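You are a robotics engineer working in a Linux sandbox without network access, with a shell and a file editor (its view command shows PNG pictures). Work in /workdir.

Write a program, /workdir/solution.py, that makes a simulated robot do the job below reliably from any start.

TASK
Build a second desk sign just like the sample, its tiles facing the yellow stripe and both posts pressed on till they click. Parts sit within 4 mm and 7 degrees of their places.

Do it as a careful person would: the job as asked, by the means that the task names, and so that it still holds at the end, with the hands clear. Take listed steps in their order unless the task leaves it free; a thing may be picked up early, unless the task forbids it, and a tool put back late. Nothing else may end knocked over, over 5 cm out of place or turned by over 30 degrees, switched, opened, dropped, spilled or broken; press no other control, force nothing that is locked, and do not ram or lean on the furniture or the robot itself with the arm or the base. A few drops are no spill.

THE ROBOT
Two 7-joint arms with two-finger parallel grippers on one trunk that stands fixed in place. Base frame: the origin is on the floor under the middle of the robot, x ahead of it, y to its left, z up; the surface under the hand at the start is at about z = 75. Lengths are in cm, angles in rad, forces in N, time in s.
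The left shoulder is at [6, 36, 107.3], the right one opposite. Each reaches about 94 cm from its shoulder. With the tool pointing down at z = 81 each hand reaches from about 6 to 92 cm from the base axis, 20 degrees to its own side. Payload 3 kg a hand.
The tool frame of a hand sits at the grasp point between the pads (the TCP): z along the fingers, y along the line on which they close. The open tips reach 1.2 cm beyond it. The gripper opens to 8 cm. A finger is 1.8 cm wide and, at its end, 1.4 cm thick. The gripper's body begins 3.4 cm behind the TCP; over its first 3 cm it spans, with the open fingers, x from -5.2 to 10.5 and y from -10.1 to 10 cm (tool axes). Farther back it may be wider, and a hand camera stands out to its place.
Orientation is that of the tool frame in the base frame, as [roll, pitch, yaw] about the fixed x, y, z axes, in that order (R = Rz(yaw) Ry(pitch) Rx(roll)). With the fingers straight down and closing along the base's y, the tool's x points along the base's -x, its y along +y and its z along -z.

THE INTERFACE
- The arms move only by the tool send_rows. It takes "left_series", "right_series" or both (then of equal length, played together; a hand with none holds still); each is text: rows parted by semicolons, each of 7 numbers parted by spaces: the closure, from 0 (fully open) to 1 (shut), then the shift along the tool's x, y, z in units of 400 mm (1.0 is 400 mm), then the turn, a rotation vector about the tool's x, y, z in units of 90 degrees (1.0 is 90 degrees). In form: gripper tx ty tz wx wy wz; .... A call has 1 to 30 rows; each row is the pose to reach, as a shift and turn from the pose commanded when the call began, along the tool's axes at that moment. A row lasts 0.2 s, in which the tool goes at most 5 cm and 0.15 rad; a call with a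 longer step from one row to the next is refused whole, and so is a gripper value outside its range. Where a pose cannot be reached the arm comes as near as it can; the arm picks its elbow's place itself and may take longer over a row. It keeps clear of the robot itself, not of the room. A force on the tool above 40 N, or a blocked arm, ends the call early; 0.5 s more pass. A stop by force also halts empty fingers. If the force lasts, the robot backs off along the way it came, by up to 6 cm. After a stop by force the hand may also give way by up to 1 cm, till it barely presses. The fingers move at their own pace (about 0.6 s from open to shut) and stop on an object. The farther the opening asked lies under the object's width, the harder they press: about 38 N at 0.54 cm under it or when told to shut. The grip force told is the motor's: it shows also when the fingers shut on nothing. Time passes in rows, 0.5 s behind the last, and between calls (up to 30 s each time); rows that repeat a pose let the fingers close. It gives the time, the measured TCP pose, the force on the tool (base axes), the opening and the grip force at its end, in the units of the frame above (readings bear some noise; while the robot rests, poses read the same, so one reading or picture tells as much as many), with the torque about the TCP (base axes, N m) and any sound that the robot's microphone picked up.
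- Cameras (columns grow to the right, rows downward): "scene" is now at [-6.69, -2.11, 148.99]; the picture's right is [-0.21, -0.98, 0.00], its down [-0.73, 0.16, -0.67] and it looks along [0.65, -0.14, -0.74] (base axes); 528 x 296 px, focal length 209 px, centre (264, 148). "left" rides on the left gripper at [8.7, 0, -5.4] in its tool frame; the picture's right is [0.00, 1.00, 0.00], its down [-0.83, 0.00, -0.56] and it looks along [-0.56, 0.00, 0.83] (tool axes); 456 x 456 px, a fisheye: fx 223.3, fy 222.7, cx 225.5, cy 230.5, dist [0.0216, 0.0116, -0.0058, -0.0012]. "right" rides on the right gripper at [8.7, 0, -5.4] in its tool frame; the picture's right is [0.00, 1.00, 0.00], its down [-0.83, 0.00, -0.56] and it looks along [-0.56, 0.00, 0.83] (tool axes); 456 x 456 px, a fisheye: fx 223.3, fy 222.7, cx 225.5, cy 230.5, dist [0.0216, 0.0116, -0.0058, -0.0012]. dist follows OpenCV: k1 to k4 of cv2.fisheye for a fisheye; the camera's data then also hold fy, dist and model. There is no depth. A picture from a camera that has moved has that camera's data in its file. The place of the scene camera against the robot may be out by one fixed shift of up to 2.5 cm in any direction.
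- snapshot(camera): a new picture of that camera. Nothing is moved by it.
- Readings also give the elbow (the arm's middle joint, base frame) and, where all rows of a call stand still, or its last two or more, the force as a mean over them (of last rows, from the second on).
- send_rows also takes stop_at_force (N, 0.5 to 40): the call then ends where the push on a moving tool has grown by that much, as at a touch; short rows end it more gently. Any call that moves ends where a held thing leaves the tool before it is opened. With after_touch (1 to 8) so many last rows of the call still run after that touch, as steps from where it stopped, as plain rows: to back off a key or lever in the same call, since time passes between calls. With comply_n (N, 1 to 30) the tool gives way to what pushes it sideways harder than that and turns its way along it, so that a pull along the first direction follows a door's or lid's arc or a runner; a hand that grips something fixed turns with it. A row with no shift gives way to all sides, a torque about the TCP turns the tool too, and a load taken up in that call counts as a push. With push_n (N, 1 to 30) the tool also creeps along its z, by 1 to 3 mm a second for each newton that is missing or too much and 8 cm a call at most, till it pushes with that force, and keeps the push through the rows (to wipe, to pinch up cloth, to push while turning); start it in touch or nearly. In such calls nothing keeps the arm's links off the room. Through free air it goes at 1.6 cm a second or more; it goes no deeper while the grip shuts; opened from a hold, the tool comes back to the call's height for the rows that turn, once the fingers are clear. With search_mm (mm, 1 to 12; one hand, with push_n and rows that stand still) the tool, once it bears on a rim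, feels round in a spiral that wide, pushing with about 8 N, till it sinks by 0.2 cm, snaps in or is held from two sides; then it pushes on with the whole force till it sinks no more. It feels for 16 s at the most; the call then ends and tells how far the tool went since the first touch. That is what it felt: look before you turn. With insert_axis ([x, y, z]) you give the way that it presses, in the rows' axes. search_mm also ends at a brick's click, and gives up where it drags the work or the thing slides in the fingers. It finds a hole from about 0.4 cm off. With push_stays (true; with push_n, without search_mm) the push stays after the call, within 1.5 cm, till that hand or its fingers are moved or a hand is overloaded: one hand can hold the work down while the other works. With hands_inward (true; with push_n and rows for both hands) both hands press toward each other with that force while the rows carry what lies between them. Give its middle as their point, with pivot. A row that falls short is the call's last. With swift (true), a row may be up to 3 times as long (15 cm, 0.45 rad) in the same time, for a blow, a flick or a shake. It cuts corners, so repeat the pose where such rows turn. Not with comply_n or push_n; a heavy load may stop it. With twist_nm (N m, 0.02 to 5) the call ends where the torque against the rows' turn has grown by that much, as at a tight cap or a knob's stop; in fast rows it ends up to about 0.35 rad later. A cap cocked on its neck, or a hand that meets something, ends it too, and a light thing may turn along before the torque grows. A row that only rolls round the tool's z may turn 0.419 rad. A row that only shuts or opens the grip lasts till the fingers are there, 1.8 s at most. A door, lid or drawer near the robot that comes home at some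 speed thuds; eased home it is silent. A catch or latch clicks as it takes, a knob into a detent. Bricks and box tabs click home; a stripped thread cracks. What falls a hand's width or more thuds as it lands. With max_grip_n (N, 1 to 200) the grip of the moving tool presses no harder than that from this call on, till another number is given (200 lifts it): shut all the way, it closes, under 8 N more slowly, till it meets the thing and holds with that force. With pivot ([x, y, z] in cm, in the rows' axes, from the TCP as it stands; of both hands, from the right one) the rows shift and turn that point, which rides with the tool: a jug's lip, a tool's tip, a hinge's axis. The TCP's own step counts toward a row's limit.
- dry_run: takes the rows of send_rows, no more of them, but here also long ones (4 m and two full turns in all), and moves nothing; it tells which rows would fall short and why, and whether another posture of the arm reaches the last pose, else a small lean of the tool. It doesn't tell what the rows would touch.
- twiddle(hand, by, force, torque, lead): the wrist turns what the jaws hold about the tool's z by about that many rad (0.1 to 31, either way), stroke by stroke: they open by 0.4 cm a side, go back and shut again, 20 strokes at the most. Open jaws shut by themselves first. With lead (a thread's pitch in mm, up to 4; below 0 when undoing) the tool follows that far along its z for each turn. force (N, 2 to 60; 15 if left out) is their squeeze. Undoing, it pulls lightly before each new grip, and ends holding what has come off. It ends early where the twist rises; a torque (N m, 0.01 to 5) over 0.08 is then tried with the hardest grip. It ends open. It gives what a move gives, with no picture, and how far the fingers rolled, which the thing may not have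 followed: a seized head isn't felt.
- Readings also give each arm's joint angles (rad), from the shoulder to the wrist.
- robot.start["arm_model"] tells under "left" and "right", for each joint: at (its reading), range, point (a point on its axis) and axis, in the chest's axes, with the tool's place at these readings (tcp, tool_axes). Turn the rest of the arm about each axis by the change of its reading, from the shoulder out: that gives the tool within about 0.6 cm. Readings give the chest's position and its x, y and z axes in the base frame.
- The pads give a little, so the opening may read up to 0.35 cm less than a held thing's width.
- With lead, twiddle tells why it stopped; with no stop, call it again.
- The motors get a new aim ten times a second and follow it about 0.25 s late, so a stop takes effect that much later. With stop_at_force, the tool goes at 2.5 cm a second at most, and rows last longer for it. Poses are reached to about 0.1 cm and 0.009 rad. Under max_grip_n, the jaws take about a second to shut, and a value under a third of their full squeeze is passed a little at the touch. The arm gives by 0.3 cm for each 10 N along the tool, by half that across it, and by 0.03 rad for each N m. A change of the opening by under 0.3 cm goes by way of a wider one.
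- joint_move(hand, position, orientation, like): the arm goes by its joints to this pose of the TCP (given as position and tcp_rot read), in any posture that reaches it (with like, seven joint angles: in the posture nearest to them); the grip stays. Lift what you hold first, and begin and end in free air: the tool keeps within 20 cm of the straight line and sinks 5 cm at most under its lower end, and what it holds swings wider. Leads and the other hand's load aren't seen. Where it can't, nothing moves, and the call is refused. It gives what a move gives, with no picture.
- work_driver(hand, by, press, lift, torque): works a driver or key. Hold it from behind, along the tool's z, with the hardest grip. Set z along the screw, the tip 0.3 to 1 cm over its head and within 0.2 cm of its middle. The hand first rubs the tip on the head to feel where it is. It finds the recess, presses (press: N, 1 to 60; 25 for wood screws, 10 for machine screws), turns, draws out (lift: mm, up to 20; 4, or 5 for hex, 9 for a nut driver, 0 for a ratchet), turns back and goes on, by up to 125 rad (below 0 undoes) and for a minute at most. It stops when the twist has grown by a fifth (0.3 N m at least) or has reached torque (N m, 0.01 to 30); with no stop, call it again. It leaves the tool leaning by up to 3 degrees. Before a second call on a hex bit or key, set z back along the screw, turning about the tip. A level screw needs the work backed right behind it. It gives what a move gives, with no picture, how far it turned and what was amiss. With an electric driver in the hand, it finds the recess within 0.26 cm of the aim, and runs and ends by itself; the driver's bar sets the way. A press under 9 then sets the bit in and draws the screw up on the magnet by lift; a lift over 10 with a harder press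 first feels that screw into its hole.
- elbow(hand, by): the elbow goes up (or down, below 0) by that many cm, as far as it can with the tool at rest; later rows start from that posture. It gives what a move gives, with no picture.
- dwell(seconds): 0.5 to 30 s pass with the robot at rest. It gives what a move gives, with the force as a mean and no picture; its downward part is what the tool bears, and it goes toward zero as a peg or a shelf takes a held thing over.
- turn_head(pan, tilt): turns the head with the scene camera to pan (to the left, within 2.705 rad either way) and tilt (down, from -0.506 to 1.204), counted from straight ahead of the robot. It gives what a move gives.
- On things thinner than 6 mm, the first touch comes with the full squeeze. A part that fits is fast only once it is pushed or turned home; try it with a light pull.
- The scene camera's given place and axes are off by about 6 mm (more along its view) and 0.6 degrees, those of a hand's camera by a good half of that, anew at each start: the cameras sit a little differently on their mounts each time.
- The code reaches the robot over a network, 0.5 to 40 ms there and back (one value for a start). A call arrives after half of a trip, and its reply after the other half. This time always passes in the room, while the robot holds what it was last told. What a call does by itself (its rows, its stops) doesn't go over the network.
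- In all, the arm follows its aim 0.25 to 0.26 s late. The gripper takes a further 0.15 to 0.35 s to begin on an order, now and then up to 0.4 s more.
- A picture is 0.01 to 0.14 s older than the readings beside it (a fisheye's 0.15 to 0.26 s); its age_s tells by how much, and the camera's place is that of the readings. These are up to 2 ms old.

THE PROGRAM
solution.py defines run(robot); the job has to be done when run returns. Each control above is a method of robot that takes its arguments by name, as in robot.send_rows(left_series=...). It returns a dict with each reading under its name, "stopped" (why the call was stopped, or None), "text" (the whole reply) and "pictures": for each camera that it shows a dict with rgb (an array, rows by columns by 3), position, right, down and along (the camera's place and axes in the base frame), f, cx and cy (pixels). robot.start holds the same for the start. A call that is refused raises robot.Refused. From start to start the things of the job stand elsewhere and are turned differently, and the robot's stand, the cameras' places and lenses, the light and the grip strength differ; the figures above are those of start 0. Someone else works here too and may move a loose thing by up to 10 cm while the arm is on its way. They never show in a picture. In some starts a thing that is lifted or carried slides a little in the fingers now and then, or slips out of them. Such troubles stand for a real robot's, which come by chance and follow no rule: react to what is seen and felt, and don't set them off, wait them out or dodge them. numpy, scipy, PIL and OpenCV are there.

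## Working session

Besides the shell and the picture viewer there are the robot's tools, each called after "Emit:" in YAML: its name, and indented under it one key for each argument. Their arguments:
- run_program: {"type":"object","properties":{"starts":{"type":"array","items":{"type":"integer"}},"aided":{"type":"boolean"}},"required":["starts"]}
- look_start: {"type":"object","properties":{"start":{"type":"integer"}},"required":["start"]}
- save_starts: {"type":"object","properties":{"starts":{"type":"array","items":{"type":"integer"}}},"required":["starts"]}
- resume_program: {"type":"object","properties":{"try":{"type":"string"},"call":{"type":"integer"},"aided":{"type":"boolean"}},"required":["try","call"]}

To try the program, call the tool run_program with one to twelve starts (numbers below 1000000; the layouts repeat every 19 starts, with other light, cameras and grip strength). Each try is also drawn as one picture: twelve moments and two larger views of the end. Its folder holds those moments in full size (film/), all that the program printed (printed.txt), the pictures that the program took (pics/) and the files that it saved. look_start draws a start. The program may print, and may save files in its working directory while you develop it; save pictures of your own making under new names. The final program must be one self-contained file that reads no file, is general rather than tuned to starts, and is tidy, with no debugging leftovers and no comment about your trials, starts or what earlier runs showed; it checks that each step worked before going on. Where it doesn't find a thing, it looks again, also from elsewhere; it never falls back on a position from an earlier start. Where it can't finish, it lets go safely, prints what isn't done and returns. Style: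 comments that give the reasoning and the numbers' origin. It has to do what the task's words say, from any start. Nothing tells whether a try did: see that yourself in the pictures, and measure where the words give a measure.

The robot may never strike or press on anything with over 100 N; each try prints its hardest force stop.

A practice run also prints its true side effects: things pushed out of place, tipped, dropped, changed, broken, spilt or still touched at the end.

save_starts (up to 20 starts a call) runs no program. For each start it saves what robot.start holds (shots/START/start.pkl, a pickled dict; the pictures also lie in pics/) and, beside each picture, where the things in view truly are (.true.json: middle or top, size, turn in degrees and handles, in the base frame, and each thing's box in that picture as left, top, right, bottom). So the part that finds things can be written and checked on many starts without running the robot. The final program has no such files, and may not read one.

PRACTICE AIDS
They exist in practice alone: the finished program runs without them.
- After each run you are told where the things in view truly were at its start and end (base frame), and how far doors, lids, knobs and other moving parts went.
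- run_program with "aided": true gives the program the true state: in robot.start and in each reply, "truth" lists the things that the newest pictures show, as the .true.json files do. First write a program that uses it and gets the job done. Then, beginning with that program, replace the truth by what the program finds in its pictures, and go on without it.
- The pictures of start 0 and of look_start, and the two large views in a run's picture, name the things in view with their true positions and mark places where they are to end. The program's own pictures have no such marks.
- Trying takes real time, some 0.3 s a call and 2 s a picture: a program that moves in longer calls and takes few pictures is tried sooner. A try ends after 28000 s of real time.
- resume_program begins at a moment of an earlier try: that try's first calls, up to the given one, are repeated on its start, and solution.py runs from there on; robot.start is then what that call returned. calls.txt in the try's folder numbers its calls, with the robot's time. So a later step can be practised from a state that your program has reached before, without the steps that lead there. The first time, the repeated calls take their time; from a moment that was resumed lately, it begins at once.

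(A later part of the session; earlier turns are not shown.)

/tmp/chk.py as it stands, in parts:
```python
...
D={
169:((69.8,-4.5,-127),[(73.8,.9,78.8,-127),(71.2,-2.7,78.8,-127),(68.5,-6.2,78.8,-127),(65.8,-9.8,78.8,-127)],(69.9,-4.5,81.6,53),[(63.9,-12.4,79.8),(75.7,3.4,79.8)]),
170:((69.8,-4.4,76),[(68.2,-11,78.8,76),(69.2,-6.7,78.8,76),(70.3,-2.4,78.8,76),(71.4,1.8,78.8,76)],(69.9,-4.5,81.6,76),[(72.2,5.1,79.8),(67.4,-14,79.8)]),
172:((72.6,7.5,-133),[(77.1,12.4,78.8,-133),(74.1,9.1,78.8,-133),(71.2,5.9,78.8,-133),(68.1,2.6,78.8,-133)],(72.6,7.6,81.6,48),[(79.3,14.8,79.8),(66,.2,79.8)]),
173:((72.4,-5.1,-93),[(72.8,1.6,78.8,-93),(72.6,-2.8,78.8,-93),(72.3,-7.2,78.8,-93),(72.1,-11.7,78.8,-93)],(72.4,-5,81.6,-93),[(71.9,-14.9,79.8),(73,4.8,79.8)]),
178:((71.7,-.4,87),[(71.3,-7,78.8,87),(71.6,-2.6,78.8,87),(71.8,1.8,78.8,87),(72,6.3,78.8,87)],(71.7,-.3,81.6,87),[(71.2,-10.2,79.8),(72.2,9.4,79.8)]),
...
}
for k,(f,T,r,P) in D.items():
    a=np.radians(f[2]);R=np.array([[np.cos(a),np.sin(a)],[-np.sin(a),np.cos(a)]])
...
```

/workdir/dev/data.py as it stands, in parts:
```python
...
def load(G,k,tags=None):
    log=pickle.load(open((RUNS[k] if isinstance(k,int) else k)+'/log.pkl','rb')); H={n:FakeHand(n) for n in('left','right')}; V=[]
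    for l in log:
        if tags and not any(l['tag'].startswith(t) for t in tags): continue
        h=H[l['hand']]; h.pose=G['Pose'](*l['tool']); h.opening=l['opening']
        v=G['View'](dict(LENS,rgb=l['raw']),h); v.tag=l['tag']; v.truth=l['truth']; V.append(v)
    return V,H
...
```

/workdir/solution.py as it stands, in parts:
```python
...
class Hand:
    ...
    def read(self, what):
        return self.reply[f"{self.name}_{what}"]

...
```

View /workdir/runs/025_start173/film.png

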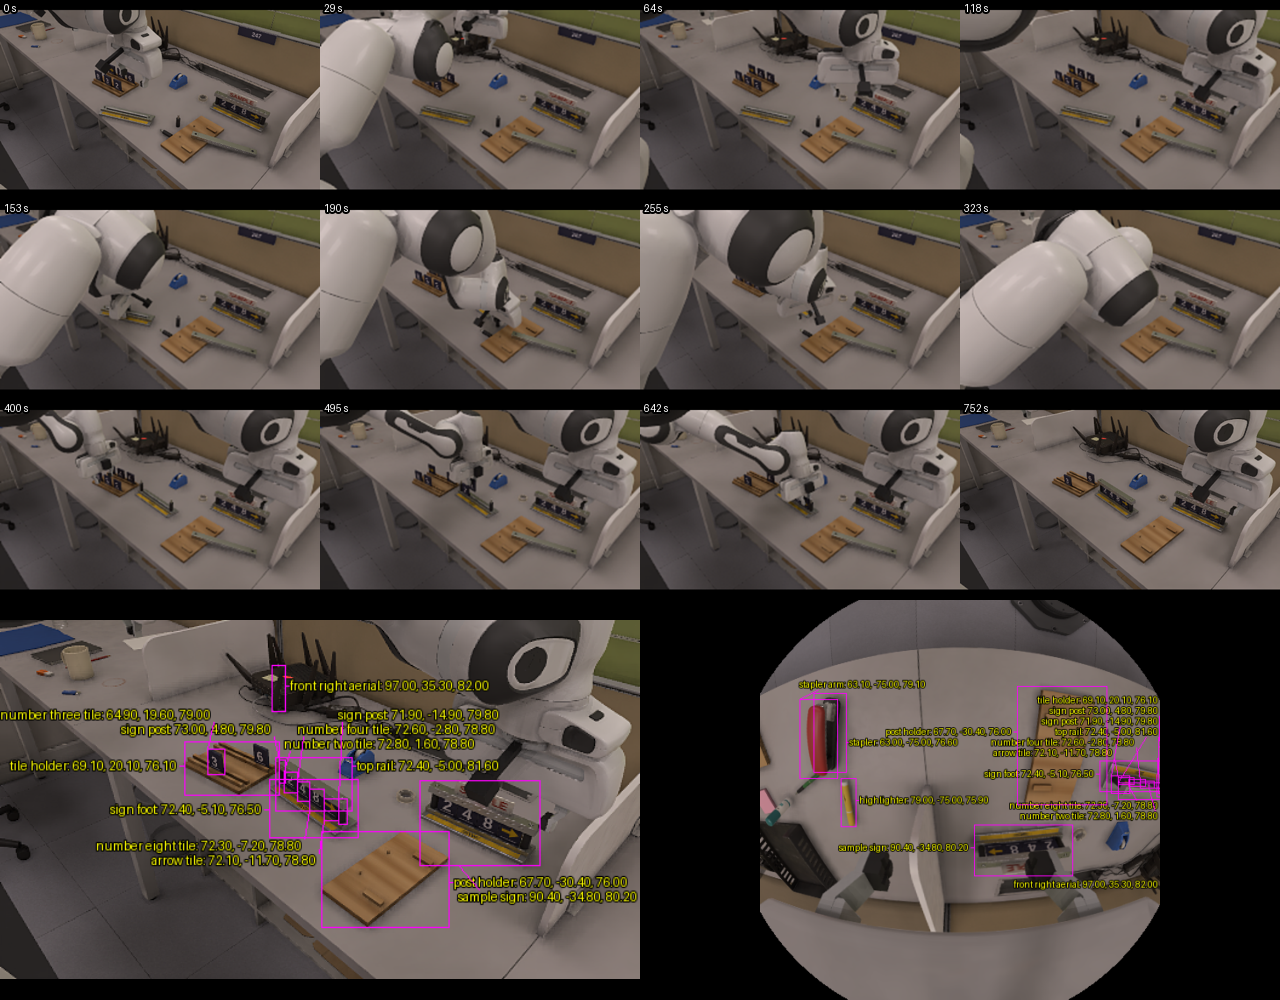

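View /workdir/runs/025_start178/film.png

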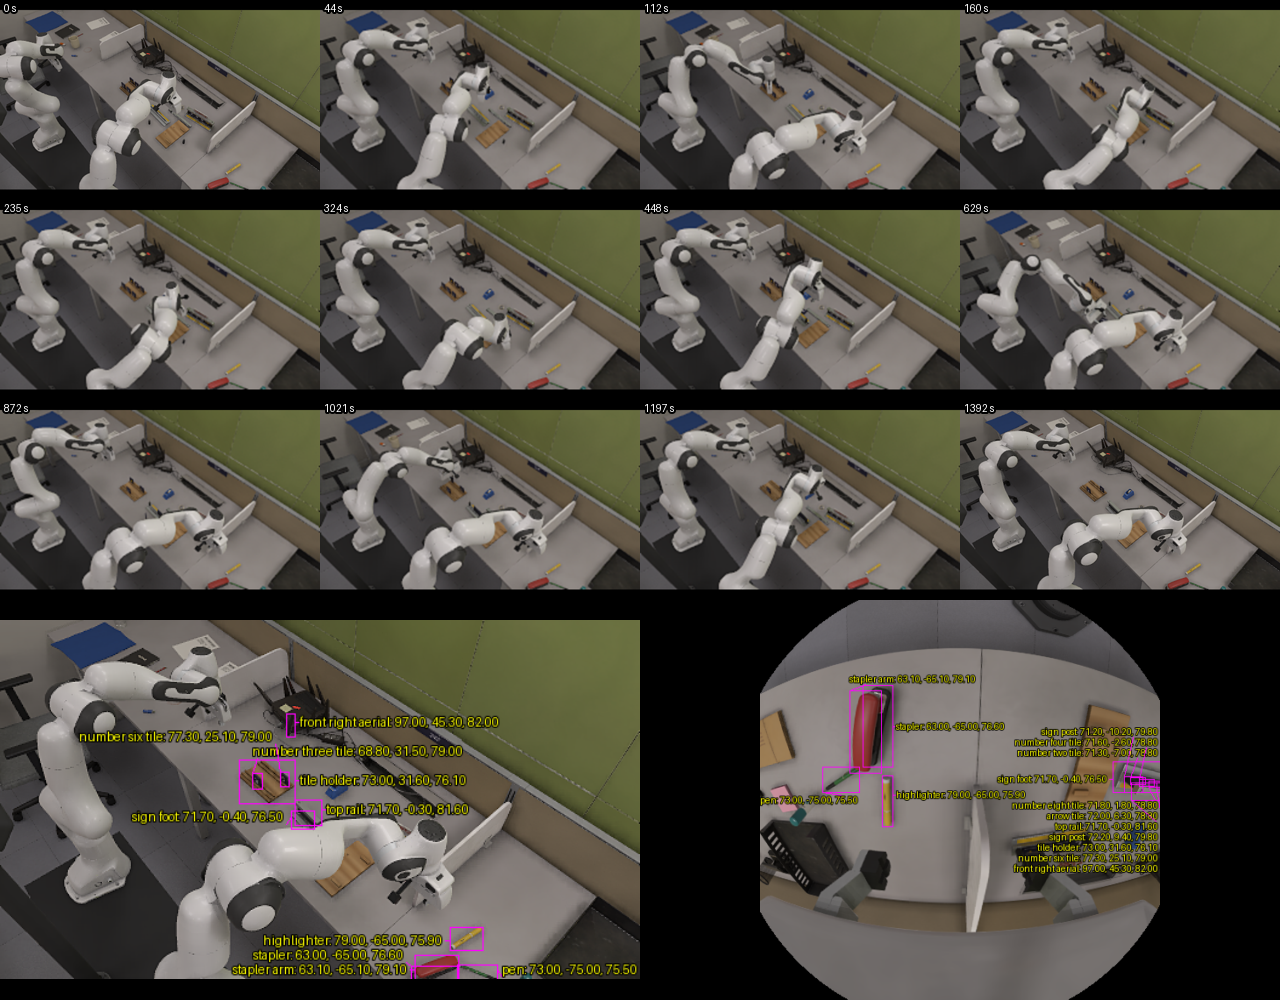

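```bash
cd /workdir; cmp solution.py runs/025_start173/solution.py && echo same; ls runs/025_start178/pics | tail -8; cat runs/025_start178/pics/$(ls runs/025_start178/pics | grep json | grep -v true | tail -1) | head -c 900; echo; grep -n "click" runs/025_start178/calls.txt | head; grep -n "click" solution.py
```

```text
same
879_right.json
879_right.png
881_right.json
881_right.png
883_right.json
883_right.png
885_right.json
885_right.png
{"position": [54.8, 2.71, 91.07], "right": [0.0586, 0.9983, 0.0013], "down": [0.5818, -0.0351, 0.8126], "along": [0.8112, -0.0468, -0.5829], "f": 223.3, "cx": 225.5, "cy": 230.5, "fy": 222.7, "dist": [0.0216, 0.0116, -0.0058, -0.0012], "model": "fisheye", "age_s": 0.194}
9:3. Mounting. Both posts are pressed on till they click, the tiles go into the slot with their
1911:        """A stud is 1 cm long. Once the post has clicked it is home, whatever else was felt."""
1921:            raise Trouble("the post did not click")
```

```bash
cd /workdir; cat > /tmp/mont.py <<'E'
import numpy as np,cv2,json,glob,re
src=open('/tmp/chk.py').read().split('for k,(f')[0]; exec(src)
rows=[]
for k,(f,T,r,P) in D.items():
    a=np.radians(f[2]); ex=np.array([np.cos(a),np.sin(a),0]); ey=np.array([-np.sin(a),np.cos(a),0]); c=np.array([f[0],f[1],79.])
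    u,v=np.meshgrid(np.linspace(-12,12,400),np.linspace(4,-4,134))
    pts=c+u[...,None]*ex+v[...,None]*np.array([0,0,1.])
    fs=sorted([x for x in glob.glob(f'runs/025_start{k}/pics/*.json') if 'true' not in x and 'scene' not in x],key=lambda s:int(re.findall(r'/(\d+)_',s)[-1]))
    best=None
    for j,fn in enumerate(fs[-60:]):
        J=json.load(open(fn)); p=np.array(J['position']); d=(p-c); n=np.linalg.norm(d)
        s=-d@ey/n
        q=(c-p)@np.array([J['right'],J['down'],J['along']]).T
        if q[2]/n<0.6: continue
        sc=s+0.012*j
        if s>0.15 and (best is None or sc>best[0]): best=(sc,fn,J)
    if best is None:
        im=np.zeros((134,400,3),np.uint8); fn='none'
    else:
        _,fn,J=best
        q=(pts-np.array(J['position']))@np.array([J['right'],J['down'],J['along']]).T
        o=np.hypot(q[...,0],q[...,1]); t=np.arctan2(o,q[...,2]); k1,k2,k3,k4=J['dist']
        b=t*(1+k1*t**2+k2*t**4+k3*t**6+k4*t**8)/o
        im=cv2.remap(cv2.imread(fn[:-4]+'png'),(q[...,0]*b*J['f']+J['cx']).astype('f'),(q[...,1]*b*J['fy']+J['cy']).astype('f'),cv2.INTER_CUBIC)
        im=np.clip(im*1.5,0,255).astype(np.uint8)
    cv2.putText(im,f"{k} {fn.split('/')[-1][:-5]}/{fs[-1].split('/')[-1][:3]}",(2,12),0,0.45,(255,255,0),1)
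    rows.append(im)
cv2.imwrite('/workdir/dev/faces025.png',np.vstack([np.hstack(rows[i:i+3]) for i in range(0,12,3)]))
E
python /tmp/mont.py; sed -n 1905,1925p solution.py; sed -n '/^def run/,$p' solution.py
```

```text
            # The force reading is good to about 1 N; beyond that the hand gives way.
            excess = push * FLAT + lean
            sideways = 0.022 * excess * (np.linalg.norm(excess) > 1.2)
            hand.play([hand.stance.moved(sideways - 0.14 * (push[2] <= limit) * EZ)] * 3)

    def press_post(self, hand, goal):
        """A stud is 1 cm long. Once the post has clicked it is home, whatever else was felt."""
        hand.sounds.clear()
        try:
            self.travel(hand, goal)
            self.enter(hand, goal, 1.0, ALL_ROUND)
            self.work_in(hand, goal, 12)
        except Trouble:
            if "snap" not in " ".join(hand.sounds) or not hand.load:
                raise
        if "snap" not in " ".join(hand.sounds):
            raise Trouble("the post did not click")

    def insert_tile(self, hand, name, goal):
        """Tiles have square corners. So each one passes the top of its left neighbour with 3.5 mm
        to spare, and closes up to it while it is still above the posts' bodies."""
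def run(robot):
    """Survey and build, and after a setback do so again from where things stand."""
    job, most, setbacks = Job(robot), 0, 0
    for again in itertools.count():
        try:
            job.free_hands()
            if setbacks < PATIENCE:
                job.survey(again)
                job.build()
                job.free_hands()
            break
        except Exception as trouble:
            # Besides Trouble and refused calls, a picture that shows too little can upset a fit.
            print(f"Looking again: {trouble}.")
        setbacks = 1 if len(job.mounted) > most else setbacks + 1
        most = max(most, len(job.mounted))
        # After giving up, a few more rounds only serve to set down a load and withdraw.
        if setbacks > PATIENCE + 3:
            break
    left = [name for name in SEATS if name not in job.mounted]
    print("Not done: " + ", ".join(left) + "." if left else "The sign is built.")
```

View /workdir/dev/faces025.png

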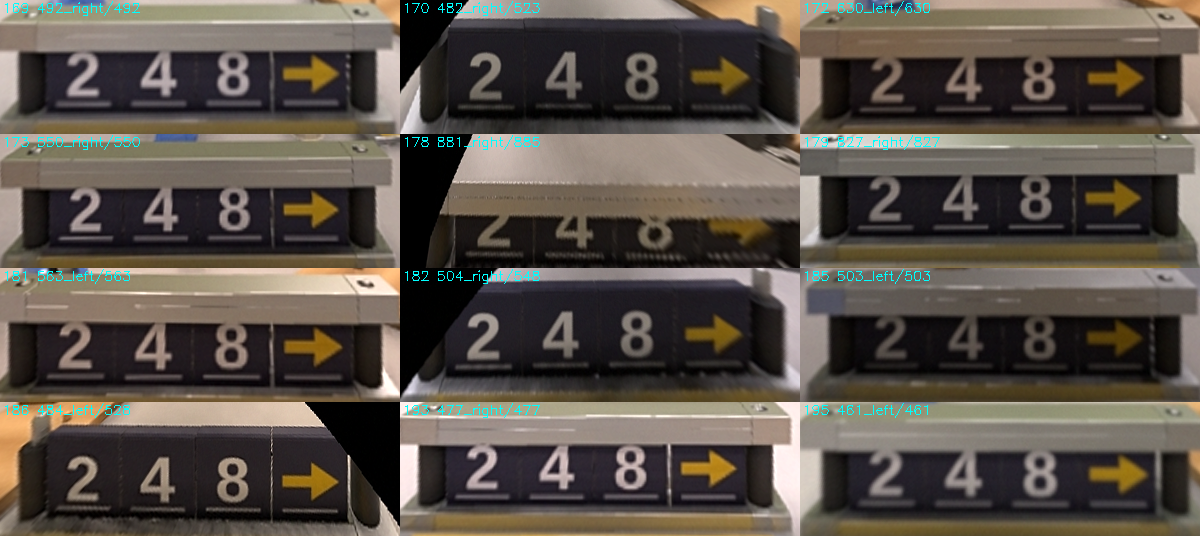

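```bash
cd /workdir; grep -nE "open\(|pickle|imread|imwrite|np\.load|np\.save|truth|TODO|debug|\btrials?\b|start [0-9]+" solution.py; grep -n "print(" solution.py; grep -nE "^(import|from) " solution.py; for d in runs/025_*; do cmp -s solution.py $d/solution.py || echo differs $d; done
```

```text
2068:            print(f"Looking again: {trouble}.")
2075:    print("Not done: " + ", ".join(left) + "." if left else "The sign is built.")
16:import copy
17:import itertools
19:import cv2
20:import numpy as np
21:from scipy import ndimage
22:from scipy.optimize import linear_sum_assignment
23:from scipy.spatial.transform import Rotation
```

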